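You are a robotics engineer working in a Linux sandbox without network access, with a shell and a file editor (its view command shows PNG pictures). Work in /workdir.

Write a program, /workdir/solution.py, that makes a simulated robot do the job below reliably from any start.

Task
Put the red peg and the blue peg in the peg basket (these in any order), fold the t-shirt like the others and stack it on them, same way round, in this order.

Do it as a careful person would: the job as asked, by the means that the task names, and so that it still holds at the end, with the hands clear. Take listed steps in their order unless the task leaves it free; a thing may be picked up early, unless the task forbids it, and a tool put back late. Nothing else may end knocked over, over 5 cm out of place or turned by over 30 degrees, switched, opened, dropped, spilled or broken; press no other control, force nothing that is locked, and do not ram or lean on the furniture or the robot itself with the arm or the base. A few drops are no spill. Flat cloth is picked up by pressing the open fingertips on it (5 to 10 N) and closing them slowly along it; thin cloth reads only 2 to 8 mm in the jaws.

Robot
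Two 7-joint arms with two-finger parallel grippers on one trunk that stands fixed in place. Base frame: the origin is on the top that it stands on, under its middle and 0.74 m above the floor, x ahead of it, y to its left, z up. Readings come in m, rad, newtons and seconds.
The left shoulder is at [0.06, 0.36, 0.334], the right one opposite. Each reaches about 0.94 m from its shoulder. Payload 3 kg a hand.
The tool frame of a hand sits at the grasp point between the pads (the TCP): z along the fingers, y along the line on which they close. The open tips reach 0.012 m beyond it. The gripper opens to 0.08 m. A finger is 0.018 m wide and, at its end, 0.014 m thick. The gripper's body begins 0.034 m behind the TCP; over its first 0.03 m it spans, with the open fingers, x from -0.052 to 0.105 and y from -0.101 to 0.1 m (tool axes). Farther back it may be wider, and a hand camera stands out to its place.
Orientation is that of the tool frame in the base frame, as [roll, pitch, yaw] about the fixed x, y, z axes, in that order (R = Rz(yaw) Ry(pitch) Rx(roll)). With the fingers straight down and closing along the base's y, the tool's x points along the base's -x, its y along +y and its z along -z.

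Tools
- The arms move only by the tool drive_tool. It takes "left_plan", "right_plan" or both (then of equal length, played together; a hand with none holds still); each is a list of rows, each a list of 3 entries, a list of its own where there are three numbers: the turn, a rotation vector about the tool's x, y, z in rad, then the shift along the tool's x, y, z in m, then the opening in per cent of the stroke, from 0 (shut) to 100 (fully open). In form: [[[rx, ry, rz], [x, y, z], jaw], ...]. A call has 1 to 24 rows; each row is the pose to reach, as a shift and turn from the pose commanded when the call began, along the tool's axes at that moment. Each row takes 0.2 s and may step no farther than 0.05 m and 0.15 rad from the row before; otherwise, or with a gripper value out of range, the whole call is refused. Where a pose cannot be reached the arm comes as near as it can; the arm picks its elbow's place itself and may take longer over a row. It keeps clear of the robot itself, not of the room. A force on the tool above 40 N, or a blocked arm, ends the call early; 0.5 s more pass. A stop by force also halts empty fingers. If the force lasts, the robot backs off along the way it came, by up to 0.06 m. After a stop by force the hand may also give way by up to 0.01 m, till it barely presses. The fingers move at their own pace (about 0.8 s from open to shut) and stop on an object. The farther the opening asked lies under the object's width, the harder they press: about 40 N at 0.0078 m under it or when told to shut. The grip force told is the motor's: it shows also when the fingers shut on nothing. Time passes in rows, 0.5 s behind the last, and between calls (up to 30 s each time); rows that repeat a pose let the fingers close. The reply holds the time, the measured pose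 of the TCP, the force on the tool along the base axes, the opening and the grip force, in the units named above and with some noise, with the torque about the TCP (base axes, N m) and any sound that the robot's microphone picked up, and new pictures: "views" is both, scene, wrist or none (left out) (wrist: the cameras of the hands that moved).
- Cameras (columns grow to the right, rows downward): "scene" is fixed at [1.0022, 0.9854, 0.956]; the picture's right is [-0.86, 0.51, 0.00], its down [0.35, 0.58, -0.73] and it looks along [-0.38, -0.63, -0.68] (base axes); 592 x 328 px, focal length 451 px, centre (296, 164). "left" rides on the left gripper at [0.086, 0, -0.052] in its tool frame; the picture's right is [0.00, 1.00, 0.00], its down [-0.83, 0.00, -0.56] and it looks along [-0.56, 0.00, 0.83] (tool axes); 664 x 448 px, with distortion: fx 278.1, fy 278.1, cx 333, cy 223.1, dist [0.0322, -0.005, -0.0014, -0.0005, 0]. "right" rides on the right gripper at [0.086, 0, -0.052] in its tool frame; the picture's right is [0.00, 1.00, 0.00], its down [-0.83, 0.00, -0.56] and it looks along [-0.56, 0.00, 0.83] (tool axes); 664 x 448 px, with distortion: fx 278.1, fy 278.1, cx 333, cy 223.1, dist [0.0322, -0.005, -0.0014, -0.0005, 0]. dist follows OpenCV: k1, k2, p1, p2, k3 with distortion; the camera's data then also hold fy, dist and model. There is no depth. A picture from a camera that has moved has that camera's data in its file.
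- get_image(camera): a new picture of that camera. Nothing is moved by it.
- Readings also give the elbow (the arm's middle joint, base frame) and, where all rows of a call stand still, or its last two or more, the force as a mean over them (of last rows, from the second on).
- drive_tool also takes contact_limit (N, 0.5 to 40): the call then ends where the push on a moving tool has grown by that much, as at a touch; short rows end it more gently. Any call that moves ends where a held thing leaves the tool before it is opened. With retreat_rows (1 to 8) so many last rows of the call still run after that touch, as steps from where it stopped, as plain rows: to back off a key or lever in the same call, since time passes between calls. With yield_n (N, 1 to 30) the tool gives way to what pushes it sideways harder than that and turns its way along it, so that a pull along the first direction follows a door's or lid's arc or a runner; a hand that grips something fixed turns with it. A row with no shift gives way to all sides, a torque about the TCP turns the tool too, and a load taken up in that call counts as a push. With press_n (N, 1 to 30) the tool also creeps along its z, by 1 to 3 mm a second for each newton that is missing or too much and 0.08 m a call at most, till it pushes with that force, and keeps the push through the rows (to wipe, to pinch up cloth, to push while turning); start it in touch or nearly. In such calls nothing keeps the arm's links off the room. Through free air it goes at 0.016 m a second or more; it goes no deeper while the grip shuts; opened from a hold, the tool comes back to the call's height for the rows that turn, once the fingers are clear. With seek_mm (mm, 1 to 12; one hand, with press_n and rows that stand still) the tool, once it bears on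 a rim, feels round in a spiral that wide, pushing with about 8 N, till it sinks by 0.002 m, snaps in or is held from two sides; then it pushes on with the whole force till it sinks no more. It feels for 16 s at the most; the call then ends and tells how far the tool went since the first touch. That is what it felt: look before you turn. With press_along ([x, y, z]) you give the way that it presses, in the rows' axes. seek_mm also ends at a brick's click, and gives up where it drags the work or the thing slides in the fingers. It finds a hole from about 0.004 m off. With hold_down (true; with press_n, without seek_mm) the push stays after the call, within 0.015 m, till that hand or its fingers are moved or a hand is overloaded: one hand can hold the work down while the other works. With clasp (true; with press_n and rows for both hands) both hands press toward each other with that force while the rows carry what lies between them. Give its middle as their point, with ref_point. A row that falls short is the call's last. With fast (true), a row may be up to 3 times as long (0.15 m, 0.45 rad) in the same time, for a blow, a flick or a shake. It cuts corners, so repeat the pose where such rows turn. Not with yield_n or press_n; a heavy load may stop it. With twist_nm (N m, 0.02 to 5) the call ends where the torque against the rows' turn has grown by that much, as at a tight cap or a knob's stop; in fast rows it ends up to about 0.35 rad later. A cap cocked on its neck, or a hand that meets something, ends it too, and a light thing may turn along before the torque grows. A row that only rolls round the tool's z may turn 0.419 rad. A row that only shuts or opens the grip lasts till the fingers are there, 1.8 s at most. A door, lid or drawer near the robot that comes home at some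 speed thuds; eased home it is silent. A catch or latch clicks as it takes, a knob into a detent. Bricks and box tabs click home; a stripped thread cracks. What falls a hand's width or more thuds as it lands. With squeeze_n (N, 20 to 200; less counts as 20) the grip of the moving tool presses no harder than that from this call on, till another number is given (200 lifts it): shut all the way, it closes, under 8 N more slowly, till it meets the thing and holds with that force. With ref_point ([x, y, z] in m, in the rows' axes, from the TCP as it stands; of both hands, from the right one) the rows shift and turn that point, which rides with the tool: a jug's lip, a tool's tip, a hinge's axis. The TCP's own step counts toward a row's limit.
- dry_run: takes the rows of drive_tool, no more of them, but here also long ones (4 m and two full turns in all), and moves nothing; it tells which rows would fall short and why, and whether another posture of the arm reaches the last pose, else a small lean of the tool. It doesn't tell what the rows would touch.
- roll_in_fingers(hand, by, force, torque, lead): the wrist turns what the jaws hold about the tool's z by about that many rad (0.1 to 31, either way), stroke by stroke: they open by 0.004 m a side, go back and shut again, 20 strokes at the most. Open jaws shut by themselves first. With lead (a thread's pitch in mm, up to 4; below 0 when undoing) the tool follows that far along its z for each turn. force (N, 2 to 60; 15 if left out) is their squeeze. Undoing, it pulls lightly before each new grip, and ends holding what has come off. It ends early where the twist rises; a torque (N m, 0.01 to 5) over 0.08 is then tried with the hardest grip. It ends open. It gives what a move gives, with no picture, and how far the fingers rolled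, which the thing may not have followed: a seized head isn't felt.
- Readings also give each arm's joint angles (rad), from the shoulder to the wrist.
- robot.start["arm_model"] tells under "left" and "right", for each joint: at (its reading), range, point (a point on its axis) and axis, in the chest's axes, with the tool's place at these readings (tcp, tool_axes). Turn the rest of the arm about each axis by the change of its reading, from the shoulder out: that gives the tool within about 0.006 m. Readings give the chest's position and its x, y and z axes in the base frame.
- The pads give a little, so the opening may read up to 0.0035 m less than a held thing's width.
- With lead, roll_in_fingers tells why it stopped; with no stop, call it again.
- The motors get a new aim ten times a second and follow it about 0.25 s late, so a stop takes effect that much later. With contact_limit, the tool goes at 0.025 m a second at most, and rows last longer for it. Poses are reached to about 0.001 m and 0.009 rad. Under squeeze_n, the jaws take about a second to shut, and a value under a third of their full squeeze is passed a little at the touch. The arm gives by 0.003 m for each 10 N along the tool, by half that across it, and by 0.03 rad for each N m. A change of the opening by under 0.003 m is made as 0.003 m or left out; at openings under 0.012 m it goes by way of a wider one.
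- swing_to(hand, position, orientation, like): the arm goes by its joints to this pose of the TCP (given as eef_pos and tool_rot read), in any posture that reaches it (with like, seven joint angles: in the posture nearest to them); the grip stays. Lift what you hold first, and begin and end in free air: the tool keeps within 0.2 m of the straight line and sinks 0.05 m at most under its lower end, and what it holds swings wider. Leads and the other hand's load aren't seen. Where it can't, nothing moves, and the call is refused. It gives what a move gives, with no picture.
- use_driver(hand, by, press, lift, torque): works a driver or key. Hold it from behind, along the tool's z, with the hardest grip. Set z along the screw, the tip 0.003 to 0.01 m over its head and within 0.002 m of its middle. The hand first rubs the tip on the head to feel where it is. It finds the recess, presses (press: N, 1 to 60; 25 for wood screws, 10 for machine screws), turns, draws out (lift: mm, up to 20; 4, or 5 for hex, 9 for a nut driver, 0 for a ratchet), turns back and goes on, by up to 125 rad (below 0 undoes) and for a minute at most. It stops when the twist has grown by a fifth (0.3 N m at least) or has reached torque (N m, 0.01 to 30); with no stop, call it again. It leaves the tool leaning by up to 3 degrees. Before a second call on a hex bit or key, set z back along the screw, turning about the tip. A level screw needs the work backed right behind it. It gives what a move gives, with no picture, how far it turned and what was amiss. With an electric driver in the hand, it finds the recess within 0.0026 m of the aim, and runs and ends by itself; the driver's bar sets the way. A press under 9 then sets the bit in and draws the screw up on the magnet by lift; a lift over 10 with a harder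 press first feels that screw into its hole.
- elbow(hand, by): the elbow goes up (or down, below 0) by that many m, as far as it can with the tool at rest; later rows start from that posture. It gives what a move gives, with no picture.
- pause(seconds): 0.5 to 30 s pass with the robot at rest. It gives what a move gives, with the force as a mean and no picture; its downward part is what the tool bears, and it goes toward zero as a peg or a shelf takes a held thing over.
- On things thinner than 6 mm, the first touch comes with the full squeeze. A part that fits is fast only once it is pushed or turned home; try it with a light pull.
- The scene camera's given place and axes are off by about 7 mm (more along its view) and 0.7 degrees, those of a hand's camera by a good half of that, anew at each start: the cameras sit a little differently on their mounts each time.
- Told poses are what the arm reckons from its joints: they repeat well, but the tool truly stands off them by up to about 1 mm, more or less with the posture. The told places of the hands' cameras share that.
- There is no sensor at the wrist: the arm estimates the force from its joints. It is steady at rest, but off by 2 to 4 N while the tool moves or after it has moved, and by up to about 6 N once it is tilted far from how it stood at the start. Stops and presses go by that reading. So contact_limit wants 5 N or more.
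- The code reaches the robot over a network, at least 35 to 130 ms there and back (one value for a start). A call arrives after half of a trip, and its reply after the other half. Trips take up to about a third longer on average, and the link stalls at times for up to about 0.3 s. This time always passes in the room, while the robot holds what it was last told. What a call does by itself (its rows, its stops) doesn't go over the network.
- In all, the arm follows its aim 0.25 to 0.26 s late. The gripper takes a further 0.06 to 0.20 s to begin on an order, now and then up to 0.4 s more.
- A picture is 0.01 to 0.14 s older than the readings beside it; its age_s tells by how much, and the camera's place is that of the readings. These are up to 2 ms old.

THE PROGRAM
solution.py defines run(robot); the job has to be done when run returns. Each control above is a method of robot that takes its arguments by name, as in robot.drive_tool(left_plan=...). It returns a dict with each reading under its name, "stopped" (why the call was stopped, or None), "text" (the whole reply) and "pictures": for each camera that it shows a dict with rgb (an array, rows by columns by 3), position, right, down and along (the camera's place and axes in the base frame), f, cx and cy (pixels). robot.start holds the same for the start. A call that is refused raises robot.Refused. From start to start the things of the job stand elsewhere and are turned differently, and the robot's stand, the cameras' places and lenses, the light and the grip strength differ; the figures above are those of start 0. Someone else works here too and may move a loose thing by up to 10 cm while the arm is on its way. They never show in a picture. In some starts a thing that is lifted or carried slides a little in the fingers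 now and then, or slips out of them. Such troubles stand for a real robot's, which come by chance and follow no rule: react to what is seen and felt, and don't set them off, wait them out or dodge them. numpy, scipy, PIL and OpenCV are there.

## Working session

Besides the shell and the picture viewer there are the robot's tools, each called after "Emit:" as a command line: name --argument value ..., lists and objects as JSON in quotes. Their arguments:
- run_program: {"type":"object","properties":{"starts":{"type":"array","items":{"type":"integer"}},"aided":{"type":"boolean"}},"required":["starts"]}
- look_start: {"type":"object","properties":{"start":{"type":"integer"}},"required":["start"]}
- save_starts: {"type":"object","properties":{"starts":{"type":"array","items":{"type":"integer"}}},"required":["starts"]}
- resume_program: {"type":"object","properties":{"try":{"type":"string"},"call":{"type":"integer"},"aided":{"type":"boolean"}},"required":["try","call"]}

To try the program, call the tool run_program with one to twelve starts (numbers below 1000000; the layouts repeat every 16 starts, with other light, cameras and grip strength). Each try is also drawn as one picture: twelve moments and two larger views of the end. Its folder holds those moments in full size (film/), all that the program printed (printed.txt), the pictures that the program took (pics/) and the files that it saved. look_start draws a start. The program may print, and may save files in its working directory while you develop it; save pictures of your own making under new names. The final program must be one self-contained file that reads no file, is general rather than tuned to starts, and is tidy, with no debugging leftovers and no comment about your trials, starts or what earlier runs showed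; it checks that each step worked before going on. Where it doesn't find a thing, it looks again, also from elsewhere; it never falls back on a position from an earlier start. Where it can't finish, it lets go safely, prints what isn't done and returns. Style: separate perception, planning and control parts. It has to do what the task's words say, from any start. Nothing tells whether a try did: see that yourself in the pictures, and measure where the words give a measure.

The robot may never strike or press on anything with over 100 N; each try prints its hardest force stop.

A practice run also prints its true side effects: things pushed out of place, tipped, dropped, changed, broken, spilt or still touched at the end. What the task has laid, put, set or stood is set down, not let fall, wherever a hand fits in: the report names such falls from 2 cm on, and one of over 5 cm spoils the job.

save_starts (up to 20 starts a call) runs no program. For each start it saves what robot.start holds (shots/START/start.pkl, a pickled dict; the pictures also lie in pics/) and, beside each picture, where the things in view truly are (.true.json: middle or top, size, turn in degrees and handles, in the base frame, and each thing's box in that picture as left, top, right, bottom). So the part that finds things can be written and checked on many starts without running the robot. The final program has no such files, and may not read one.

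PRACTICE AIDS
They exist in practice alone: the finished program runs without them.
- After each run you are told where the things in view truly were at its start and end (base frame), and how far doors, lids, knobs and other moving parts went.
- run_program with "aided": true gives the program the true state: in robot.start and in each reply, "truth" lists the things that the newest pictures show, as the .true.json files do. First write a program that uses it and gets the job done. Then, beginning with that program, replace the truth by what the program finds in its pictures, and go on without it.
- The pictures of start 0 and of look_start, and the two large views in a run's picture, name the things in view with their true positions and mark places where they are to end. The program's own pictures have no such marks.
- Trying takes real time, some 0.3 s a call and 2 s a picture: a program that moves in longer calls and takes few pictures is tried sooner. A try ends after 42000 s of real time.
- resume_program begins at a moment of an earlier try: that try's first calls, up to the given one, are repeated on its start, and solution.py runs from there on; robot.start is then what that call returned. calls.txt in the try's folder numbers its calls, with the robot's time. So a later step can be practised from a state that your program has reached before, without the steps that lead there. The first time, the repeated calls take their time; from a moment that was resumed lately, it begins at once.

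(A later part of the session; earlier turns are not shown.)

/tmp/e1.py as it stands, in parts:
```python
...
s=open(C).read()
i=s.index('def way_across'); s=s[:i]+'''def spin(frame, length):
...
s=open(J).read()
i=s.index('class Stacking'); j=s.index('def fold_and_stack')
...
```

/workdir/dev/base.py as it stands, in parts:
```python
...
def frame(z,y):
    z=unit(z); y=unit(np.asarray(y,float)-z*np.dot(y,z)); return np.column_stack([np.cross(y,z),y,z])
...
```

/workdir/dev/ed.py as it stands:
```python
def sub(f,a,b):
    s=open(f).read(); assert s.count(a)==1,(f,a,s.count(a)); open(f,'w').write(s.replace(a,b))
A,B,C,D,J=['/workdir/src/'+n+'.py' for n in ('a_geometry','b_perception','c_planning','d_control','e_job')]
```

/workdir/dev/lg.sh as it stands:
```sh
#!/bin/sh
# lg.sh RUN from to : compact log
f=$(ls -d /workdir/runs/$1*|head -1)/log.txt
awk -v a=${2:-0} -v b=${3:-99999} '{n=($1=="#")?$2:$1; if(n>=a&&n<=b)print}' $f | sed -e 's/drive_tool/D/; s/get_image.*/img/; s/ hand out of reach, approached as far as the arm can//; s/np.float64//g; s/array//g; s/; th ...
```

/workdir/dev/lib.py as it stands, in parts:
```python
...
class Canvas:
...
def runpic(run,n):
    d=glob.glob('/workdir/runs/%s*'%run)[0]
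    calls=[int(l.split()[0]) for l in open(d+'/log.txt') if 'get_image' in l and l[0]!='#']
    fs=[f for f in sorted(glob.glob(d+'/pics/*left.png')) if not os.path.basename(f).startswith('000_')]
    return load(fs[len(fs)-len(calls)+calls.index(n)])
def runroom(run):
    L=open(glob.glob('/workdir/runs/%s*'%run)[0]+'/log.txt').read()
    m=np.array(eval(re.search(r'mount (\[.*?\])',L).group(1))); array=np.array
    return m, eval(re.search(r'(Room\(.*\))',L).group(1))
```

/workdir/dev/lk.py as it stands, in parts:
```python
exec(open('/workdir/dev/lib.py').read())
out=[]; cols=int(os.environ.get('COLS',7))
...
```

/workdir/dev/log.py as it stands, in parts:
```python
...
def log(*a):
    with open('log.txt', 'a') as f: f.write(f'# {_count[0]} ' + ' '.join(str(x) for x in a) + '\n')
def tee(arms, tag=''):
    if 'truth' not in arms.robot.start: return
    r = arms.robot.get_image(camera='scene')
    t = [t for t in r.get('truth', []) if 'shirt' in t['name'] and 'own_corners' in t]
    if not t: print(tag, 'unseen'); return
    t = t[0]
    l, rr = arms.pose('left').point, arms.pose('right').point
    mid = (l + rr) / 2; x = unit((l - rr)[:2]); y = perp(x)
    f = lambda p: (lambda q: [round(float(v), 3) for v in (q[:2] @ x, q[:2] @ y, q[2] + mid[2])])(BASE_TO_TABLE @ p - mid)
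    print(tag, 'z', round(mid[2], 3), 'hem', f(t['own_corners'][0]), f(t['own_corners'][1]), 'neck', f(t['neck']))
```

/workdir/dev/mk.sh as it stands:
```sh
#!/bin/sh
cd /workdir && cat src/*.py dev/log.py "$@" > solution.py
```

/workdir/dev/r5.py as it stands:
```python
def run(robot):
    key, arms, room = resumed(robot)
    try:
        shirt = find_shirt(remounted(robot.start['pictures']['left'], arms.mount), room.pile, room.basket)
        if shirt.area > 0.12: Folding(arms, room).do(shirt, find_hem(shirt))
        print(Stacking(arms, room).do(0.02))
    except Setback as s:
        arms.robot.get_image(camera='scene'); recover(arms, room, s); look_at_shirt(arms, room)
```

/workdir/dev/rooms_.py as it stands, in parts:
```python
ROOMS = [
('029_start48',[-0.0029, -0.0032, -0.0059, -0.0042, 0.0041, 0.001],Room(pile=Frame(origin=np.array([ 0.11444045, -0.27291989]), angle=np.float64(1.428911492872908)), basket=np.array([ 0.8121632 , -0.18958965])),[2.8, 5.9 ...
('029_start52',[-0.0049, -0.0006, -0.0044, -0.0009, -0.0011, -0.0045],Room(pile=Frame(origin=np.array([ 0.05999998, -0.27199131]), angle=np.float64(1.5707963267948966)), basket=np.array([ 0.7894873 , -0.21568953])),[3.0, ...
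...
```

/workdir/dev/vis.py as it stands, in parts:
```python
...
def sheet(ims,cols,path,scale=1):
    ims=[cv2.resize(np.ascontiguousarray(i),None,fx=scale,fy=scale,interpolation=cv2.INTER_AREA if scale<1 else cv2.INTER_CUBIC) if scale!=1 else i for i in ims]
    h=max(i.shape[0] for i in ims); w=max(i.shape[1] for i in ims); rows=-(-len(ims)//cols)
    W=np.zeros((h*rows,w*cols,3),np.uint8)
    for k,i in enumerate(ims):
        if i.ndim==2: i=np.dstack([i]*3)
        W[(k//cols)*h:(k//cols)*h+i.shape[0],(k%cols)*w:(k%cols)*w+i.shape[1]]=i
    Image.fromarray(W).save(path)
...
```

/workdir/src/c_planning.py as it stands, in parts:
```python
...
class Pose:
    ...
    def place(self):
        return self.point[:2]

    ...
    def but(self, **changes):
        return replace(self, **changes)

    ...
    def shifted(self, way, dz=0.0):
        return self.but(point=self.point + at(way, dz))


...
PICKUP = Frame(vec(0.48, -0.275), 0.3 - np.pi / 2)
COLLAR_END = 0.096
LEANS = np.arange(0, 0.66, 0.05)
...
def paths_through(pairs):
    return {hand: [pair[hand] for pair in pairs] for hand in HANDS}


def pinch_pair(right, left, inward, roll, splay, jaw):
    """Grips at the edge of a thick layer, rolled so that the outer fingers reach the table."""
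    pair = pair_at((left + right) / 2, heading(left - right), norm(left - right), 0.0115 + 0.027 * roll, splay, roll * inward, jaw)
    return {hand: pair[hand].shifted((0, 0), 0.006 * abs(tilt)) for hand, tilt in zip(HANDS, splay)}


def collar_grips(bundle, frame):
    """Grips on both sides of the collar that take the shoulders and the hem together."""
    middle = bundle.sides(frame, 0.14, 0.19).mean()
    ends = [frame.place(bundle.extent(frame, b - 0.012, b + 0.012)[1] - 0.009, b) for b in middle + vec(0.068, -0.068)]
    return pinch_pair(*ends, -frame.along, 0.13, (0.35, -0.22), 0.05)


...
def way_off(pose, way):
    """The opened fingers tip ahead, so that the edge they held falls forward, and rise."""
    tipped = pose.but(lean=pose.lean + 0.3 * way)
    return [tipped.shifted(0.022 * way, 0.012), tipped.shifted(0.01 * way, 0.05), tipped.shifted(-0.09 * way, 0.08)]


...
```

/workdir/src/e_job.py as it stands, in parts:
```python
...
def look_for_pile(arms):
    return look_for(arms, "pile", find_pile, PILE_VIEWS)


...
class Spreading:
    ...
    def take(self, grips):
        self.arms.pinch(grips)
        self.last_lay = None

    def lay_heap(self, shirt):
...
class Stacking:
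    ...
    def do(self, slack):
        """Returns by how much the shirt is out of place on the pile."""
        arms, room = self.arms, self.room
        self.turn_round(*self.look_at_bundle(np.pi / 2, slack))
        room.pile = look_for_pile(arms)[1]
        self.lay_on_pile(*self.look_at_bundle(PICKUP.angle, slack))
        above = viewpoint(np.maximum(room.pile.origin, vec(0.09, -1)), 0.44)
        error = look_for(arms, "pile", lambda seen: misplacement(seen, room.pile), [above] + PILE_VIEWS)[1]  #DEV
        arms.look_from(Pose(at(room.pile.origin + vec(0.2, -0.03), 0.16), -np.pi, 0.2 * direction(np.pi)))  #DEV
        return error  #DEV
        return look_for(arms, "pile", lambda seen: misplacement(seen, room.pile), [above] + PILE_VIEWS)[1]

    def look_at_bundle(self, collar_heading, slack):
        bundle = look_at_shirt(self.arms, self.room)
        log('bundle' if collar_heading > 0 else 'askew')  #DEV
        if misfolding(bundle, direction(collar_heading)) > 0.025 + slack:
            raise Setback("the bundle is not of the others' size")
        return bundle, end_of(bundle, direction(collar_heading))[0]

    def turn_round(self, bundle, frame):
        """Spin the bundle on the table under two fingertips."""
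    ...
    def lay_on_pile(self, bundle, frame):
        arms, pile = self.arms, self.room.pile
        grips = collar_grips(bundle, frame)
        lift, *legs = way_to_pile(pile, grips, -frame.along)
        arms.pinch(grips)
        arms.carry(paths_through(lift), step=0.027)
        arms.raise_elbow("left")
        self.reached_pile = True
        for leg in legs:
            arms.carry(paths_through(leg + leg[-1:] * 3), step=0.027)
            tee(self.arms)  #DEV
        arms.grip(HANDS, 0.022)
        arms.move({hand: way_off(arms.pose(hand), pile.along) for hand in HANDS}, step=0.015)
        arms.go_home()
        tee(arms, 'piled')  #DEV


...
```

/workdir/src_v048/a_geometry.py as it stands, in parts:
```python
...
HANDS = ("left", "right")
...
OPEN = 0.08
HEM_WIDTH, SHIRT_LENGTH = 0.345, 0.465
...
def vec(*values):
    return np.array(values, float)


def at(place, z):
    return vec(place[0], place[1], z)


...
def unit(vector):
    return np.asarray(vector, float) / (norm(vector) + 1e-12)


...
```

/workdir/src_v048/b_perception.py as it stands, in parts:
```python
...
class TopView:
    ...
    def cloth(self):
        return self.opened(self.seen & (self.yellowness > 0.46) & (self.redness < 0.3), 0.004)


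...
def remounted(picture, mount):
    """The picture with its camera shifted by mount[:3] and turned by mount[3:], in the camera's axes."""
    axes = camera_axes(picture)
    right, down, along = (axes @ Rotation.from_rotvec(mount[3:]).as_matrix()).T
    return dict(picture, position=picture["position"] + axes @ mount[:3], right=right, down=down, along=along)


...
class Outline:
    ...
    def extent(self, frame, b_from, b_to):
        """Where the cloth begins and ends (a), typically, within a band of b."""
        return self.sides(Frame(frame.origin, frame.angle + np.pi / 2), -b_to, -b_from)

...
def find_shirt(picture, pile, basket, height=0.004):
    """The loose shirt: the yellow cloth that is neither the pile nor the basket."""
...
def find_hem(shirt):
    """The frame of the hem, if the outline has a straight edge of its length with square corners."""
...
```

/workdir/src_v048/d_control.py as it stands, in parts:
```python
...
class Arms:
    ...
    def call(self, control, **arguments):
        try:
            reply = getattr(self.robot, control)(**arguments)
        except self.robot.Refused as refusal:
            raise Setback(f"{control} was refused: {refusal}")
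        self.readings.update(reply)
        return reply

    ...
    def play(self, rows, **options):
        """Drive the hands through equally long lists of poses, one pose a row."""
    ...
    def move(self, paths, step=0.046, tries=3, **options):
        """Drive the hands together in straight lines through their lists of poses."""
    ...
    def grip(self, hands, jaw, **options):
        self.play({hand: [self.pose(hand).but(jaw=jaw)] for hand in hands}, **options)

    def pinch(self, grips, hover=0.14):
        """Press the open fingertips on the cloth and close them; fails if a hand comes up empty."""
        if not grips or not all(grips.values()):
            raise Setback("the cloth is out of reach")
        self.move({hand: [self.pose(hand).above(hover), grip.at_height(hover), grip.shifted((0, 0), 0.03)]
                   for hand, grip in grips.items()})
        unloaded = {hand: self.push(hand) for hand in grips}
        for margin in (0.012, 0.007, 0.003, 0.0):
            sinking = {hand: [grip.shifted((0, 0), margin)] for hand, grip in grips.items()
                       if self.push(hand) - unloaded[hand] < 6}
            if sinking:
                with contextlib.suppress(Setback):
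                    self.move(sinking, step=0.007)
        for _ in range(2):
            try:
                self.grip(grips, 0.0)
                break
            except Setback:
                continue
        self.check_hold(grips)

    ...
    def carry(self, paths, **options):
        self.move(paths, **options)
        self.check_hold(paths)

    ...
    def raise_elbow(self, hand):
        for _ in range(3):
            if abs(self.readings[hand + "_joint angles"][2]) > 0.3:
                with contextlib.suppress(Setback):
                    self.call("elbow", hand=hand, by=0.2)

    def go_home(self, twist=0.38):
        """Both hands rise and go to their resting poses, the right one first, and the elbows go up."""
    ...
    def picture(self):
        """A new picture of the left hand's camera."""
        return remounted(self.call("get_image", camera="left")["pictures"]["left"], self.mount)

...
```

```bash
cd /workdir; sh dev/lg.sh 048_start90 0 60 220; cat dev/pics.py; python3 dev/pics.py 048_start90 . 0.8
```

```text
# 0 resumed 047_start90 290.0
# 0 mount [-0.0018, 0.0019, 0.0013, -0.0049, 0.0058, -0.0043]
# 0 Room(pile=Frame(origin=([-0.00900012, -0.2423587 ]), angle=(1.525736173782974)), basket=([ 0.80174712, -0.19973871]))
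1 D t=291.3 l:[0.46,-0.312,0.458] y-1.57 o79.7 F[0,3,-2] q[0.4,0.4,0.1,1.1,-0.2,2.2,-0.3] r:[0.03,-0.66,0.3] y-0.78 o80.0 F[1,1,0] q[-0.1,-0.3,-0.1,2.5,-0.0,1.0,-0.2]
2 img
# 2 bundle
# 2 size 0.239 0.197 0.188 0.02
3 D t=294.3 l:[0.443,-0.217,0.045] y-1.55 o79.7 F[-1,0,0] q[0.4,0.4,0.0,2.5,-0.1,0.3,-0.3] r:[0.03,-0.66,0.3] y-0.78 o80.0 F[1,0,0] q[-0.1,-0.3,-0.1,2.5,-0.0,1.0,-0.2]
4 D t=296.3 l:[0.445,-0.218,0.024] y-1.55 o79.7 F[-2,3,4] q[0.4,0.4,0.0,2.5,-0.1,0.2,-0.3] r:[0.03,-0.66,0.3] y-0.78 o80.0 F[1,0,0] q[-0.1,-0.3,-0.1,2.5,-0.0,1.0,-0.2] STOP stopped in row 3 (left hand): the force on the 
5 D t=301.5 l:[0.479,-0.275,0.022] y-4.41 o79.6 F[0,0,8] q[-0.2,0.6,0.6,2.2,-0.8,0.5,-2.6] r:[0.03,-0.66,0.3] y-0.78 o80.0 F[1,0,0] q[-0.1,-0.3,-0.1,2.5,-0.0,1.0,-0.2]
6 img
7 D t=302.6 l:[0.48,-0.274,0.096] y-4.41 o79.7 F[0,2,-1] q[-0.4,0.5,0.8,2.3,-0.6,0.6,-2.8] r:[0.03,-0.66,0.3] y-0.78 o80.0 F[1,0,0] q[-0.1,-0.3,-0.1,2.5,-0.0,1.0,-0.2]
8 D t=306.0 l:[0.318,-0.283,0.256] y-3.06 o79.7 F[2,2,-1] q[-0.2,0.2,0.9,2.1,-0.1,1.2,-1.4] r:[0.03,-0.66,0.3] y-0.78 o80.0 F[1,1,0] q[-0.1,-0.3,-0.1,2.5,-0.0,1.0,-0.2]
9 D t=309.0 l:[0.142,-0.293,0.361] y-1.57 o79.7 F[1,2,-2] q[0.4,0.4,0.8,1.5,-0.1,1.9,0.4] r:[0.03,-0.66,0.3] y-0.78 o80.0 F[1,0,0] q[-0.1,-0.3,-0.1,2.5,-0.0,1.0,-0.2]
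10 img
11 D t=310.1 l:[0.142,-0.293,0.361] y-1.57 o79.7 F[1,3,-2] q[0.4,0.4,0.8,1.5,-0.1,1.9,0.4] r:[0.03,-0.66,0.3] y-0.78 o80.0 F[1,1,0] q[-0.1,-0.3,-0.1,2.5,-0.0,1.0,-0.2]
12 swing_to t=312.1 l:[0.46,-0.311,0.459] y-1.57 o79.7 F[1,1,-2] q[0.4,0.4,0.2,1.1,-0.2,2.2,-0.2] r:[0.03,-0.66,0.3] y-0.78 o80.0 F[1,1,0] q[-0.1,-0.3,-0.1,2.5,-0.0,1.0,-0.2]
13 img
# 13 askew
# 13 size 0.239 0.198 0.191 0.09
# 13 lay [-0.3  0.2] 0.226 0.052 [0.28, 0.62, 0.7, 0.78, 0.78, 0.78, 0.72]
14 D t=316.9 l:[0.583,-0.346,0.047] y-2.75 o49.7 F[0,3,-2] q[-0.2,0.8,0.4,1.7,-0.0,0.8,-1.8] r:[0.457,-0.399,0.047] y0.39 o50.0 F[-1,0,1] q[0.4,0.9,0.3,1.4,-0.2,1.1,-0.4]
15 D t=318.1 l:[0.582,-0.346,0.029] y-2.74 o49.7 F[-1,2,0] q[-0.2,0.8,0.5,1.7,-0.0,0.8,-1.7] r:[0.457,-0.399,0.029] y0.40 o50.0 F[-1,0,1] q[0.5,1.0,0.2,1.4,-0.2,1.1,-0.4]
16 D t=318.9 l:[0.583,-0.346,0.024] y-2.74 o49.7 F[0,2,0] q[-0.2,0.9,0.5,1.7,-0.0,0.8,-1.7] r:[0.457,-0.399,0.023] y0.39 o50.0 F[0,0,1] q[0.5,1.0,0.2,1.4,-0.2,1.1,-0.4]
17 D t=319.7 l:[0.582,-0.346,0.02] y-2.74 o49.7 F[1,1,0] q[-0.2,0.9,0.5,1.7,-0.0,0.8,-1.7] r:[0.457,-0.399,0.02] y0.40 o50.2 F[0,1,2] q[0.5,1.0,0.2,1.4,-0.2,1.1,-0.4]
18 D t=320.5 l:[0.582,-0.347,0.02] y-2.74 o49.3 F[-1,3,5] q[-0.2,0.9,0.5,1.7,-0.0,0.8,-1.7] r:[0.458,-0.399,0.019] y0.39 o50.3 F[-2,0,8] q[0.5,1.0,0.2,1.3,-0.2,1.1,-0.4]
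19 D t=322.4 l:[0.581,-0.347,0.018] y-2.74 o4.6 F[-1,2,1] q[-0.2,0.9,0.5,1.7,-0.0,0.8,-1.7] r:[0.458,-0.399,0.02] y0.40 o3.6 F[-2,0,12] q[0.5,1.0,0.2,1.3,-0.2,1.1,-0.4]
20 D t=323.4 l:[0.577,-0.334,0.059] y-2.74 o4.4 F[-1,-1,-2] q[-0.3,0.7,0.5,1.9,0.0,0.6,-1.8] r:[0.45,-0.387,0.054] y0.40 o3.5 F[0,0,0] q[0.4,0.8,0.2,1.7,-0.3,0.7,-0.4]
21 elbow t=324.4 l:[0.577,-0.334,0.059] y-2.74 o4.4 F[0,0,-2] q[-0.2,0.7,0.4,1.9,0.1,0.7,-1.9] r:[0.45,-0.387,0.054] y0.40 o3.5 F[0,0,0] q[0.4,0.8,0.2,1.7,-0.3,0.7,-0.4]
22 elbow t=325.4 l:[0.578,-0.334,0.059] y-2.74 o4.4 F[0,-1,-2] q[-0.0,0.7,0.3,1.9,0.3,0.7,-2.0] r:[0.45,-0.387,0.054] y0.40 o3.5 F[0,0,0] q[0.4,0.8,0.2,1.7,-0.3,0.7,-0.4]
23 elbow t=326.4 l:[0.578,-0.334,0.059] y-2.74 o4.4 F[0,-1,-2] q[-0.0,0.7,0.3,1.9,0.3,0.7,-2.0] r:[0.45,-0.387,0.054] y0.40 o3.5 F[0,0,0] q[0.4,0.8,0.2,1.7,-0.3,0.7,-0.4]
24 D t=330.3 l:[0.374,-0.341,0.33] y-2.82 o4.4 F[1,1,-2] q[0.0,0.0,0.5,2.1,0.4,1.1,-1.7] r:[0.247,-0.385,0.331] y0.32 o3.5 F[0,1,0] q[0.3,-0.2,0.3,2.3,0.1,1.1,-0.6]
25 D t=334.3 l:[0.053,-0.379,0.33] y-3.19 o4.3 F[0,1,-3] q[0.4,0.4,0.8,1.7,0.2,1.1,-1.4] r:[-0.083,-0.373,0.331] y-0.05 o3.5 F[-1,1,-1] q[0.3,-1.4,0.3,3.0,-0.1,1.7,-0.4]
26 D t=336.9 l:[0.053,-0.381,0.27] y-3.18 o4.3 F[0,2,0] q[-0.0,0.8,1.2,1.9,0.0,0.8,-1.4] r:[-0.083,-0.374,0.27] y-0.05 o3.5 F[-3,-1,0] q[0.3,-1.0,0.5,3.0,-0.1,1.6,-0.3]
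27 D t=341.3 l:[0.064,-0.15,0.072] y-3.19 o4.3 F[-3,-1,-1] q[-0.3,1.0,1.1,2.6,-0.1,0.3,-1.5] r:[-0.072,-0.144,0.074] y-0.05 o3.5 F[1,-2,4] q[0.5,0.0,0.8,2.9,0.7,0.9,-0.1]
28 D t=342.8 l:[0.064,-0.15,0.073] y-3.19 o22.2 F[-3,0,-1] q[-0.3,1.0,1.1,2.6,-0.1,0.3,-1.5] r:[-0.072,-0.144,0.074] y-0.06 o21.4 F[-2,0,2] q[0.5,0.0,0.8,2.9,0.7,0.9,-0.1]
29 D t=346.0 l:[0.06,-0.24,0.152] y-3.19 o22.3 F[-1,2,-3] q[-0.2,1.0,1.2,2.2,-0.0,0.9,-1.4] r:[-0.076,-0.235,0.152] y-0.05 o21.5 F[-2,0,-1] q[0.2,-0.4,0.6,3.0,0.6,1.4,-0.5]
30 D t=349.2 l:[0.06,-0.24,0.2] y-3.19 o22.3 F[-1,1,-4] q[-0.2,1.0,1.3,2.2,0.0,1.0,-1.3] r:[0.03,-0.659,0.302] y-0.79 o80.0 F[0,0,-1] q[-0.5,-0.3,0.3,2.5,0.1,1.0,-0.3]
31 swing_to t=351.8 l:[0.46,-0.312,0.459] y-1.57 o22.3 F[-1,2,-1] q[0.4,0.4,0.2,1.1,-0.2,2.2,-0.2] r:[0.03,-0.659,0.302] y-0.79 o80.0 F[0,0,-1] q[-0.5,-0.3,0.3,2.5,0.1,1.0,-0.3]
32 D t=353.2 l:[0.46,-0.312,0.459] y-1.57 o80.0 F[-1,2,-1] q[0.4,0.4,0.2,1.1,-0.2,2.2,-0.2] r:[0.03,-0.659,0.302] y-0.79 o80.0 F[0,0,-1] q[-0.5,-0.3,0.3,2.5,0.1,1.0,-0.3]
33 D t=355.9 l:[0.089,-0.283,0.349] y-1.57 o80.0 F[-1,1,-3] q[0.8,0.4,0.4,1.6,0.1,1.8,0.4] r:[0.03,-0.659,0.302] y-0.79 o80.0 F[0,0,-1] q[-0.5,-0.3,0.3,2.5,0.1,1.0,-0.3]
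34 img
35 D t=359.7 l:[0.192,-0.272,0.159] y-3.15 o80.0 F[0,1,0] q[0.5,0.1,0.5,2.4,0.2,0.6,-1.6] r:[0.03,-0.659,0.302] y-0.79 o80.0 F[0,0,-1] q[-0.5,-0.3,0.3,2.5,0.1,1.0,-0.3]
36 img
import sys,glob,os; sys.path.insert(0,'/workdir/dev')
from vis import *
run=sorted(glob.glob('/workdir/runs/%s*'%sys.argv[1]))[0]
pat=sys.argv[2] if len(sys.argv)>2 else ''
sc=float(sys.argv[3]) if len(sys.argv)>3 else 0.6
import re
f=[x for x in sorted(glob.glob(run+'/pics/*.png')) if '000_' not in os.path.basename(x) and re.search(pat,os.path.basename(x))]
ims=[]
for x in f:
    im=np.array(Image.open(x).convert('RGB')); cv2.putText(im,os.path.basename(x)[:-4],(5,25),0,0.8,(0,255,255),2); ims.append(im)
print(len(ims))
sheet(ims,max(1,int(1400/(664*sc))),'/workdir/view/a.png',sc)
12
```

View /workdir/view/a.png

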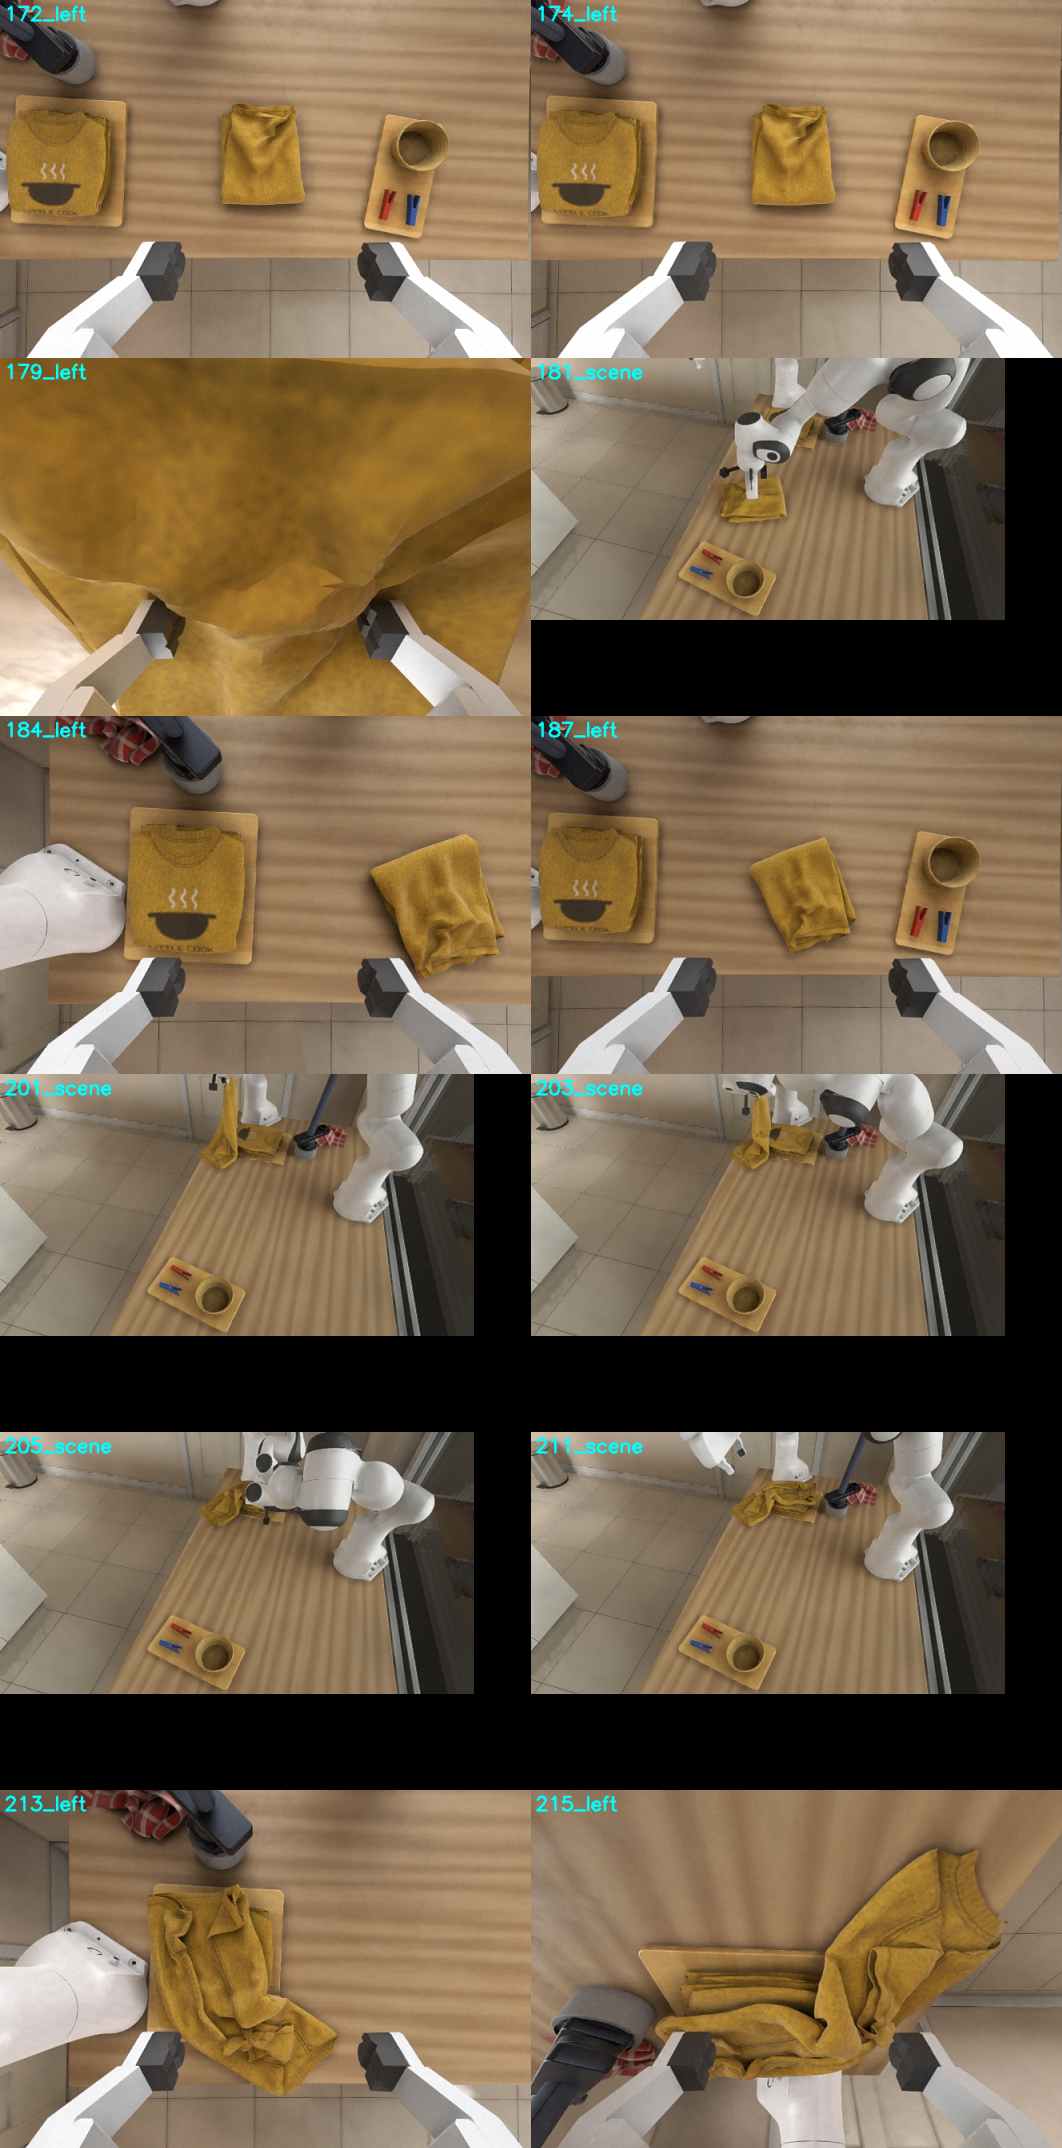

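```bash
cd /workdir; cat > /tmp/a.py <<'EOF'
exec(open('/workdir/dev/lib.py').read())
m,room=runroom('047_start90')
p=remounted(runpic('047_start90',96),m); s=find_shirt(p,room.pile,room.basket); hem=find_hem(s)
print([(round(b,3),round(s.extent(hem,b-.004,b+.004)[1],3)) for b in np.arange(-0.13,0.131,0.01)].__str__().replace('np.float64',''))
ims=[Canvas(p,(0.26,0.66,-0.3,0.08),0.0008).im]
for run,n,box in (('047_start90',126,(0.26,0.66,-0.3,0.08)),('048_start90',2,(0.26,0.66,-0.42,-0.04)),('048_start90',13,(0.26,0.66,-0.48,-0.1)),('048_start90',10,(-0.2,0.2,-0.42,-0.04))):
    ims.append(Canvas(remounted(runpic(run,n),m),box,0.0008,z=0.05 if n==10 else 0.01).im)
ims=[i[:470,:495] for i in ims]
sheet(ims,3,'/workdir/view/a.png',1)
EOF
python3 /tmp/a.py
```

```text
[((-0.13), (0.443)), ((-0.12), (0.447)), ((-0.11), (0.451)), ((-0.1), (0.455)), ((-0.09), (0.458)), ((-0.08), (0.461)), ((-0.07), (0.464)), ((-0.06), (0.469)), ((-0.05), (0.47)), ((-0.04), (0.466)), ((-0.03), (0.463)), ((-0.02), (0.461)), ((-0.01), (0.46)), ((-0.0), (0.459)), ((0.01), (0.459)), ((0.02), (0.46)), ((0.03), (0.461)), ((0.04), (0.463)), ((0.05), (0.469)), ((0.06), (0.468)), ((0.07), (0.463)), ((0.08), (0.459)), ((0.09), (0.455)), ((0.1), (0.451)), ((0.11), (0.447)), ((0.12), (0.445)), ((0.13), (0.44))]
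```

View /workdir/view/a.png

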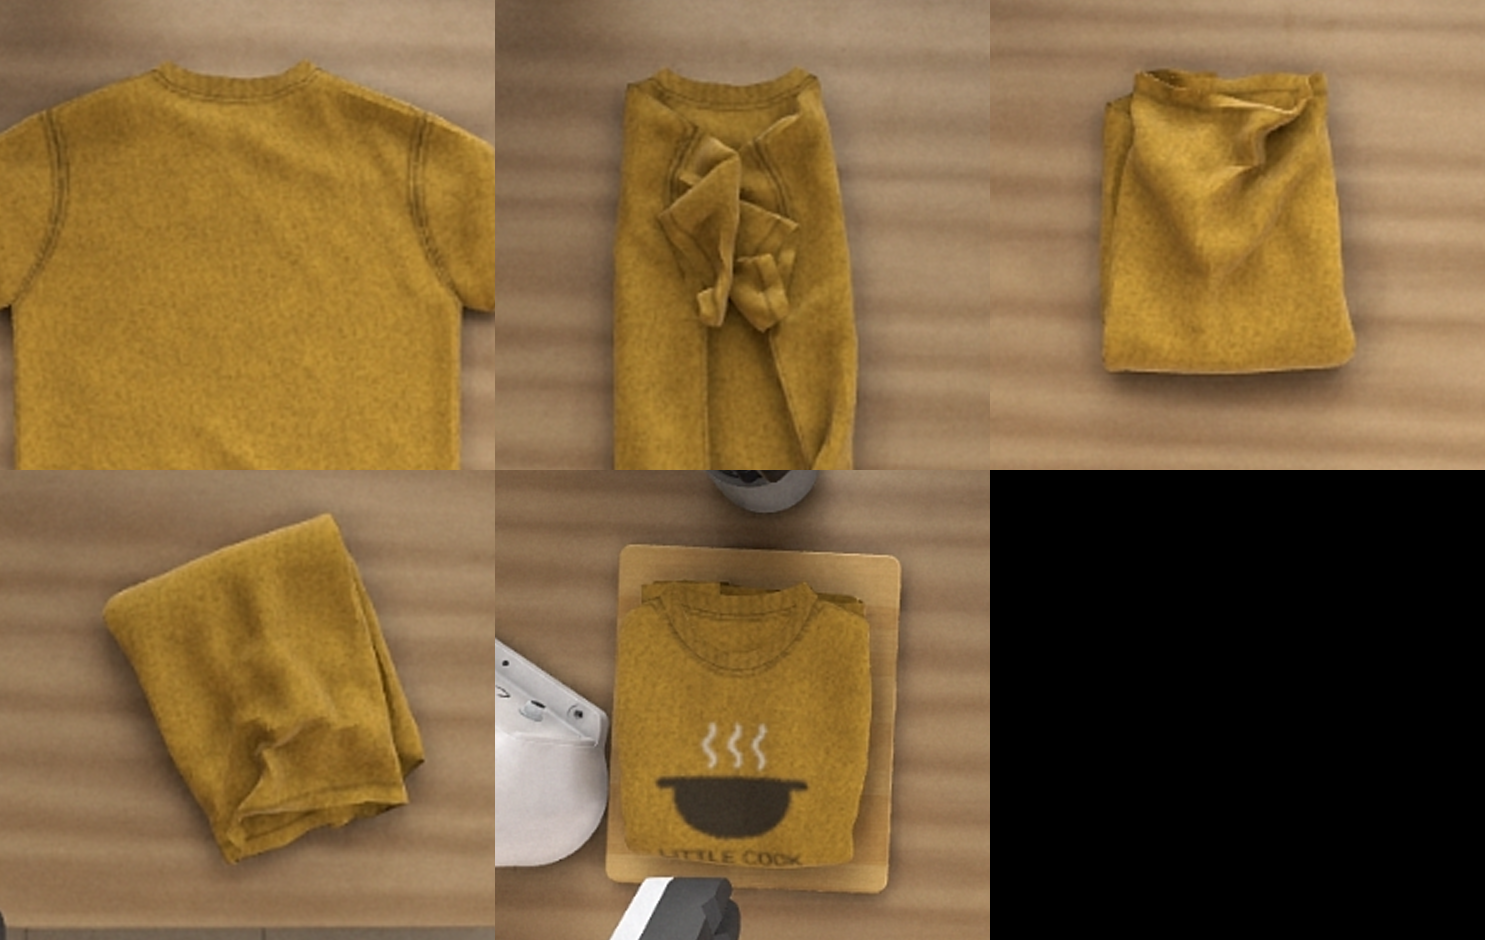

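```bash
cd /workdir && cat > /tmp/e3.py <<'EOF'
exec(open('dev/ed.py').read())
sub(C,'''    ends = [frame.place(bundle.extent(frame, b - 0.012, b + 0.012)[1] - 0.009, b) for b in middle + vec(0.068, -0.068)]
    return pinch_pair(*ends, -frame.along, 0.13, (0.35, -0.22), 0.05)
''','''    longer = np.mean([bundle.extent(frame, b - 0.012, b + 0.012)[1] for b in middle + vec(0.06, -0.06)])
    inner, outer = min(longer, SHIRT_LENGTH - 0.006 - longer) - 0.038, longer + 0.006
    log('collar grips', round(longer, 3), round(inner, 3))  #DEV
    ends = frame.place(np.full(2, (inner + outer) / 2), middle + vec(0.068, -0.068))
    return pinch_pair(*ends, -frame.along, 0.11, (0.35, -0.22), min(outer - inner, OPEN))
''')
sub(J,'''        self.turn_round(*self.look_at_bundle(np.pi / 2, slack))
        room.pile = look_for_pile(arms)[1]
''','''        self.turn_round(*self.look_at_bundle(np.pi / 2, slack))
        arms.go_home()
        room.pile = look_for_pile(arms)[1]
''')
sub(J,'''        arms.raise_elbow("left")
''','''        arms.raise_elbow("left")
        arms.picture(); arms.call("get_image", camera="right")  #DEV
''')
sub(J,'''        arms.grip(HANDS, 0.022)
        arms.move({hand: way_off''','''        arms.picture(); arms.call("get_image", camera="right")  #DEV
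        arms.grip(HANDS, 0.022)
        arms.picture()  #DEV
        arms.move({hand: way_off''')
sub(C,"COLLAR_END = 0.096","COLLAR_END = 0.082")
sub(C,"return [tipped.shifted(0.022 * way, 0.012), tipped.shifted(0.01 * way, 0.05), tipped.shifted(-0.09 * way, 0.08)]","return [tipped.shifted(0.036 * way, 0.008), tipped.shifted(0.024 * way, 0.05), tipped.shifted(-0.08 * way, 0.08)]")
EOF
python3 /tmp/e3.py; sh dev/mk.sh dev/rooms_.py dev/r5.py; python3 -c "import solution"
```

```text
(no output)
```

Emit:
resume_program --try "047_start90" --call 139 --aided true

```text
start 90: the program ran to its end; ended at 365 s after 45 calls; force stops 0; side effects: none; picture: runs/049_start90/film.png
truly, at the start (base frame, m): red peg middle [0.763, 0.289, 0.018], turned 29.0 degrees; peg basket top [0.708, 0.425, 0.015], turned -146.0 degrees; blue peg middle [0.813, 0.323, 0.018], turned 38.0 degrees; yellow t-shirt middle [0.446, 0.119, 0.035], its own corners (two of the hem, then the upper outer ends) [[0.5, 0.059, 0.002], [0.434, 0.1, 0.001], [0.504, 0.201, 0.001], [0.438, 0.025, 0.003]], the middle of its top edge [0.419, 0.221, 0.002], 17% lying open; peg basket middle [0.708, 0.425, 0.033], turned -146.0 degrees
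truly, at the end (base frame, m): red peg middle [0.763, 0.289, 0.018], turned 29.0 degrees; peg basket top [0.708, 0.425, 0.015], turned -146.0 degrees; blue peg middle [0.813, 0.323, 0.018], turned 38.0 degrees; yellow t-shirt middle [0.245, -0.204, 0.044], its own corners (two of the hem, then the upper outer ends) [[0.083, -0.116, 0.064], [0.076, -0.093, 0.074], [0.347, -0.18, 0.038], [0.32, -0.26, 0.013]], the middle of its top edge [0.426, -0.225, 0.002], 41% lying open; folded yellow t-shirt middle [0.167, -0.175, 0.041], turned 44.0 degrees; folded yellow t-shirt middle [0.159, -0.17, 0.02], turned 41.0 degrees; shirt board middle [0.161, -0.173, 0.005], turned 43.0 degrees
turned z 0.198 hem [0.247, -0.098, 0.003] [0.272, -0.118, 0.002] neck [0.263, -0.096, 0.002]
 z 0.33 hem [-0.015, -0.014, 0.318] [0.048, -0.035, 0.31] neck [0.161, -0.077, 0.002]
 z 0.27 hem [-0.022, -0.017, 0.244] [0.037, -0.041, 0.248] neck [0.161, -0.075, 0.002]
 z 0.073 hem [-0.023, -0.019, 0.068] [0.031, -0.039, 0.081] neck [0.159, -0.294, 0.002]
piled z 0.379 hem [0.009, 0.437, 0.064] [0.031, 0.447, 0.074] neck [-0.064, 0.085, 0.002]
inf
```

```bash
cd /workdir; sh dev/lg.sh 049_start90 13 24 220; python3 dev/pics.py 049_start90 '^(19|20)' 1
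```

```text
13 img
# 13 askew
# 13 size 0.239 0.198 0.191 0.06
# 13 collar grips 0.234 0.187
# 13 lay [ 0.  -0.1] 0.228 0.053 [0.12, 0.5, 0.7, 0.78, 0.78, 0.72, 0.6]
14 D t=318.4 l:[0.576,-0.343,0.047] y-2.78 o52.7 F[0,0,-1] q[-0.2,0.8,0.5,1.8,-0.1,0.8,-1.8] r:[0.451,-0.392,0.047] y0.36 o53.0 F[0,-2,1] q[0.4,0.9,0.3,1.4,-0.2,1.1,-0.4]
15 D t=319.6 l:[0.577,-0.345,0.028] y-2.78 o52.7 F[2,0,-1] q[-0.2,0.8,0.5,1.8,-0.1,0.8,-1.8] r:[0.449,-0.393,0.028] y0.36 o53.0 F[0,0,1] q[0.5,0.9,0.2,1.4,-0.2,1.1,-0.4]
16 D t=320.4 l:[0.577,-0.344,0.024] y-2.77 o52.7 F[1,0,0] q[-0.2,0.9,0.5,1.8,-0.1,0.8,-1.8] r:[0.45,-0.393,0.023] y0.36 o53.0 F[-1,-1,1] q[0.5,0.9,0.2,1.4,-0.2,1.1,-0.4]
17 D t=321.2 l:[0.577,-0.344,0.02] y-2.79 o52.7 F[0,1,0] q[-0.2,0.9,0.5,1.7,-0.1,0.8,-1.8] r:[0.45,-0.392,0.019] y0.36 o53.0 F[0,-1,4] q[0.5,1.0,0.2,1.4,-0.2,1.0,-0.4]
18 D t=322.1 l:[0.577,-0.345,0.019] y-2.78 o52.3 F[-3,2,5] q[-0.2,0.9,0.5,1.7,-0.1,0.8,-1.8] r:[0.45,-0.392,0.018] y0.37 o53.0 F[-2,-3,8] q[0.5,1.0,0.2,1.4,-0.2,1.0,-0.4]
19 D t=324.5 l:[0.577,-0.345,0.019] y-2.77 o4.6 F[-1,0,4] q[-0.2,0.9,0.5,1.7,-0.1,0.8,-1.8] r:[0.451,-0.392,0.02] y0.37 o7.0 F[0,-1,8] q[0.5,1.0,0.2,1.4,-0.2,1.0,-0.4]
20 D t=325.5 l:[0.572,-0.332,0.058] y-2.78 o4.4 F[0,-1,-2] q[-0.3,0.7,0.6,1.9,-0.0,0.7,-1.8] r:[0.444,-0.381,0.055] y0.36 o6.7 F[0,1,0] q[0.4,0.8,0.2,1.7,-0.3,0.7,-0.3]
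21 elbow t=326.8 l:[0.572,-0.332,0.057] y-2.78 o4.4 F[-1,-1,-1] q[0.0,0.7,0.3,1.9,0.3,0.7,-2.0] r:[0.445,-0.381,0.055] y0.37 o6.7 F[-1,1,0] q[0.4,0.8,0.2,1.7,-0.3,0.7,-0.3]
22 img
23 img
24 D t=330.8 l:[0.376,-0.343,0.331] y-2.84 o4.4 F[-1,0,0] q[0.1,0.0,0.5,2.0,0.4,1.1,-1.7] r:[0.246,-0.384,0.329] y0.30 o6.7 F[1,0,1] q[0.3,-0.2,0.3,2.3,0.1,1.1,-0.6]
8
```

View /workdir/view/a.png

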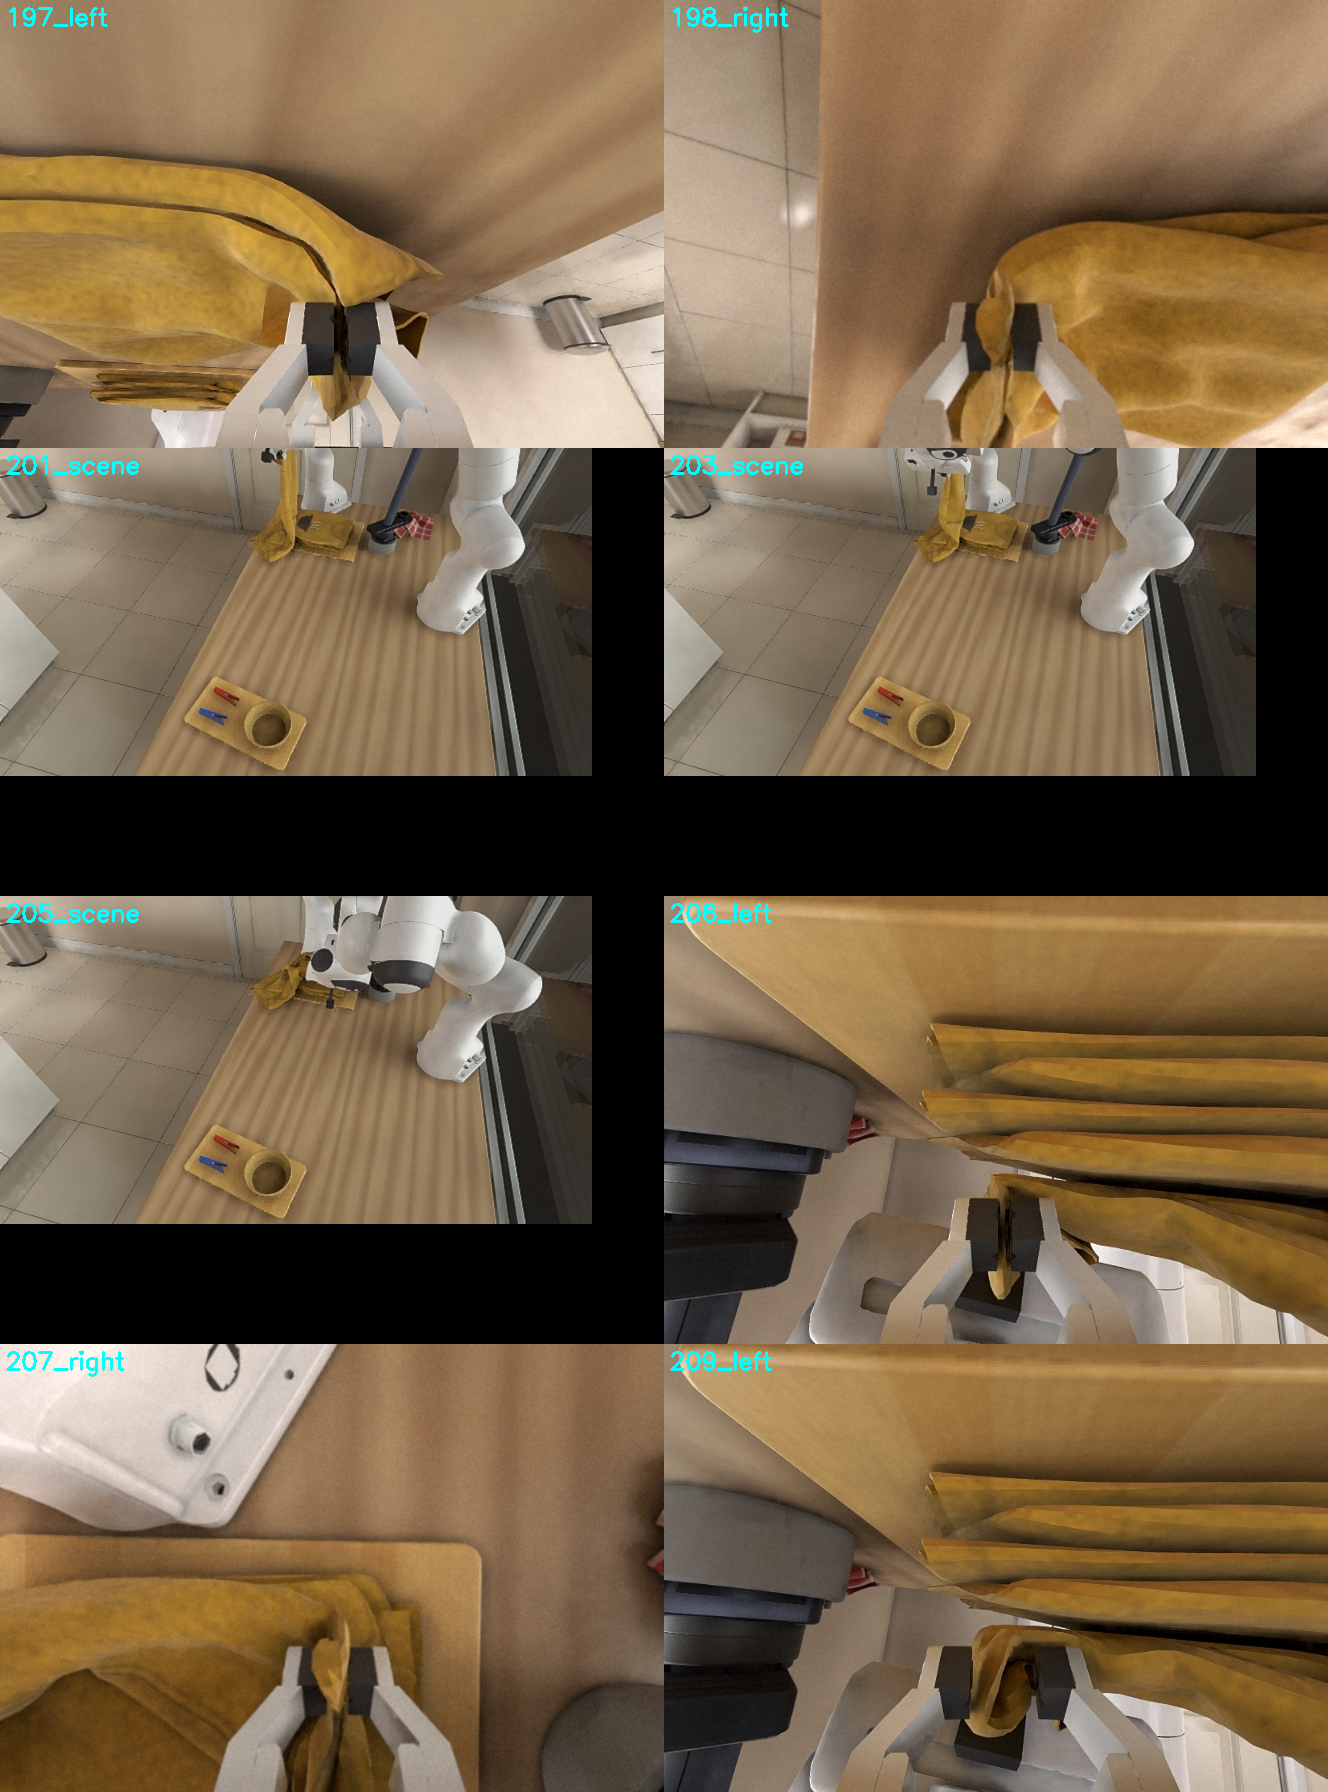

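```bash
cd /workdir && cat > /tmp/e4.py <<'EOF'
exec(open('dev/ed.py').read())
sub(C,'''    return pinch_pair(*ends, -frame.along, 0.11, (0.35, -0.22), min(outer - inner, OPEN))
''','''    return pinch_pair(*ends, -frame.along, 0.075, (0.0, 0.0), min(outer - inner, OPEN))


def scoop(grip):
    """Rows in which the jaws close on a thick edge and roll on, so that the outer finger stays on the table."""
    jaws = np.linspace(grip.jaw, 0.012, 6)[1:]
    return [grip.but(jaw=jaw, lean=unit(grip.lean) * 0.0052 / (max(jaw, 0.008) + 0.014)) for jaw in (*jaws, 0.0)]
''')
sub(D,'''    def pinch(self, grips, hover=0.14):
        """Press the open fingertips on the cloth and close them; fails if a hand comes up empty."""
        if not''','''    def press(self, grips, hover=0.14):
        """Bring the open fingertips down until they press on the cloth."""
        if not''')
sub(D,'''                    self.move(sinking, step=0.007)
        for _ in range(2):''','''                    self.move(sinking, step=0.007)

    def pinch(self, grips):
        """Press the open fingertips on the cloth and close them; fails if a hand comes up empty."""
        self.press(grips)
        for _ in range(2):''')
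sub(J,'''        arms.pinch(grips)
        arms.carry(paths_through(lift), step=0.027)
''','''        for hand, grip in grips.items():
            arms.press({hand: grip})
            arms.call("get_image", camera=hand)  #DEV
            arms.play({hand: scoop(grip)})
            arms.call("get_image", camera=hand)  #DEV
            if hand == "left":
                arms.carry({hand: [lift[0][hand].but(point=at(grip.place, 0.03))]})
        arms.carry(paths_through(lift), step=0.027)
''')
sub(J,'''        self.reached_pile = True
        for leg in legs:''','''        arms.carry(paths_through(legs[0][:1]), step=0.027)  #DEV
        if tee(arms, 'lifted') is False: raise SystemError  #DEV
        self.reached_pile = True
        for leg in legs:''')
sub('dev/log.py',"'neck', f(t['neck']))\n","'neck', f(t['neck']))\n    return bool(t['neck'][2] > 0.6 * mid[2])\n")
sub('dev/r5.py',"    except Setback as s:","    except SystemError: return\n    except Setback as s:")
EOF
python3 /tmp/e4.py; sh dev/mk.sh dev/rooms_.py dev/r5.py; python3 -c "import solution"
```

```text
(no output)
```

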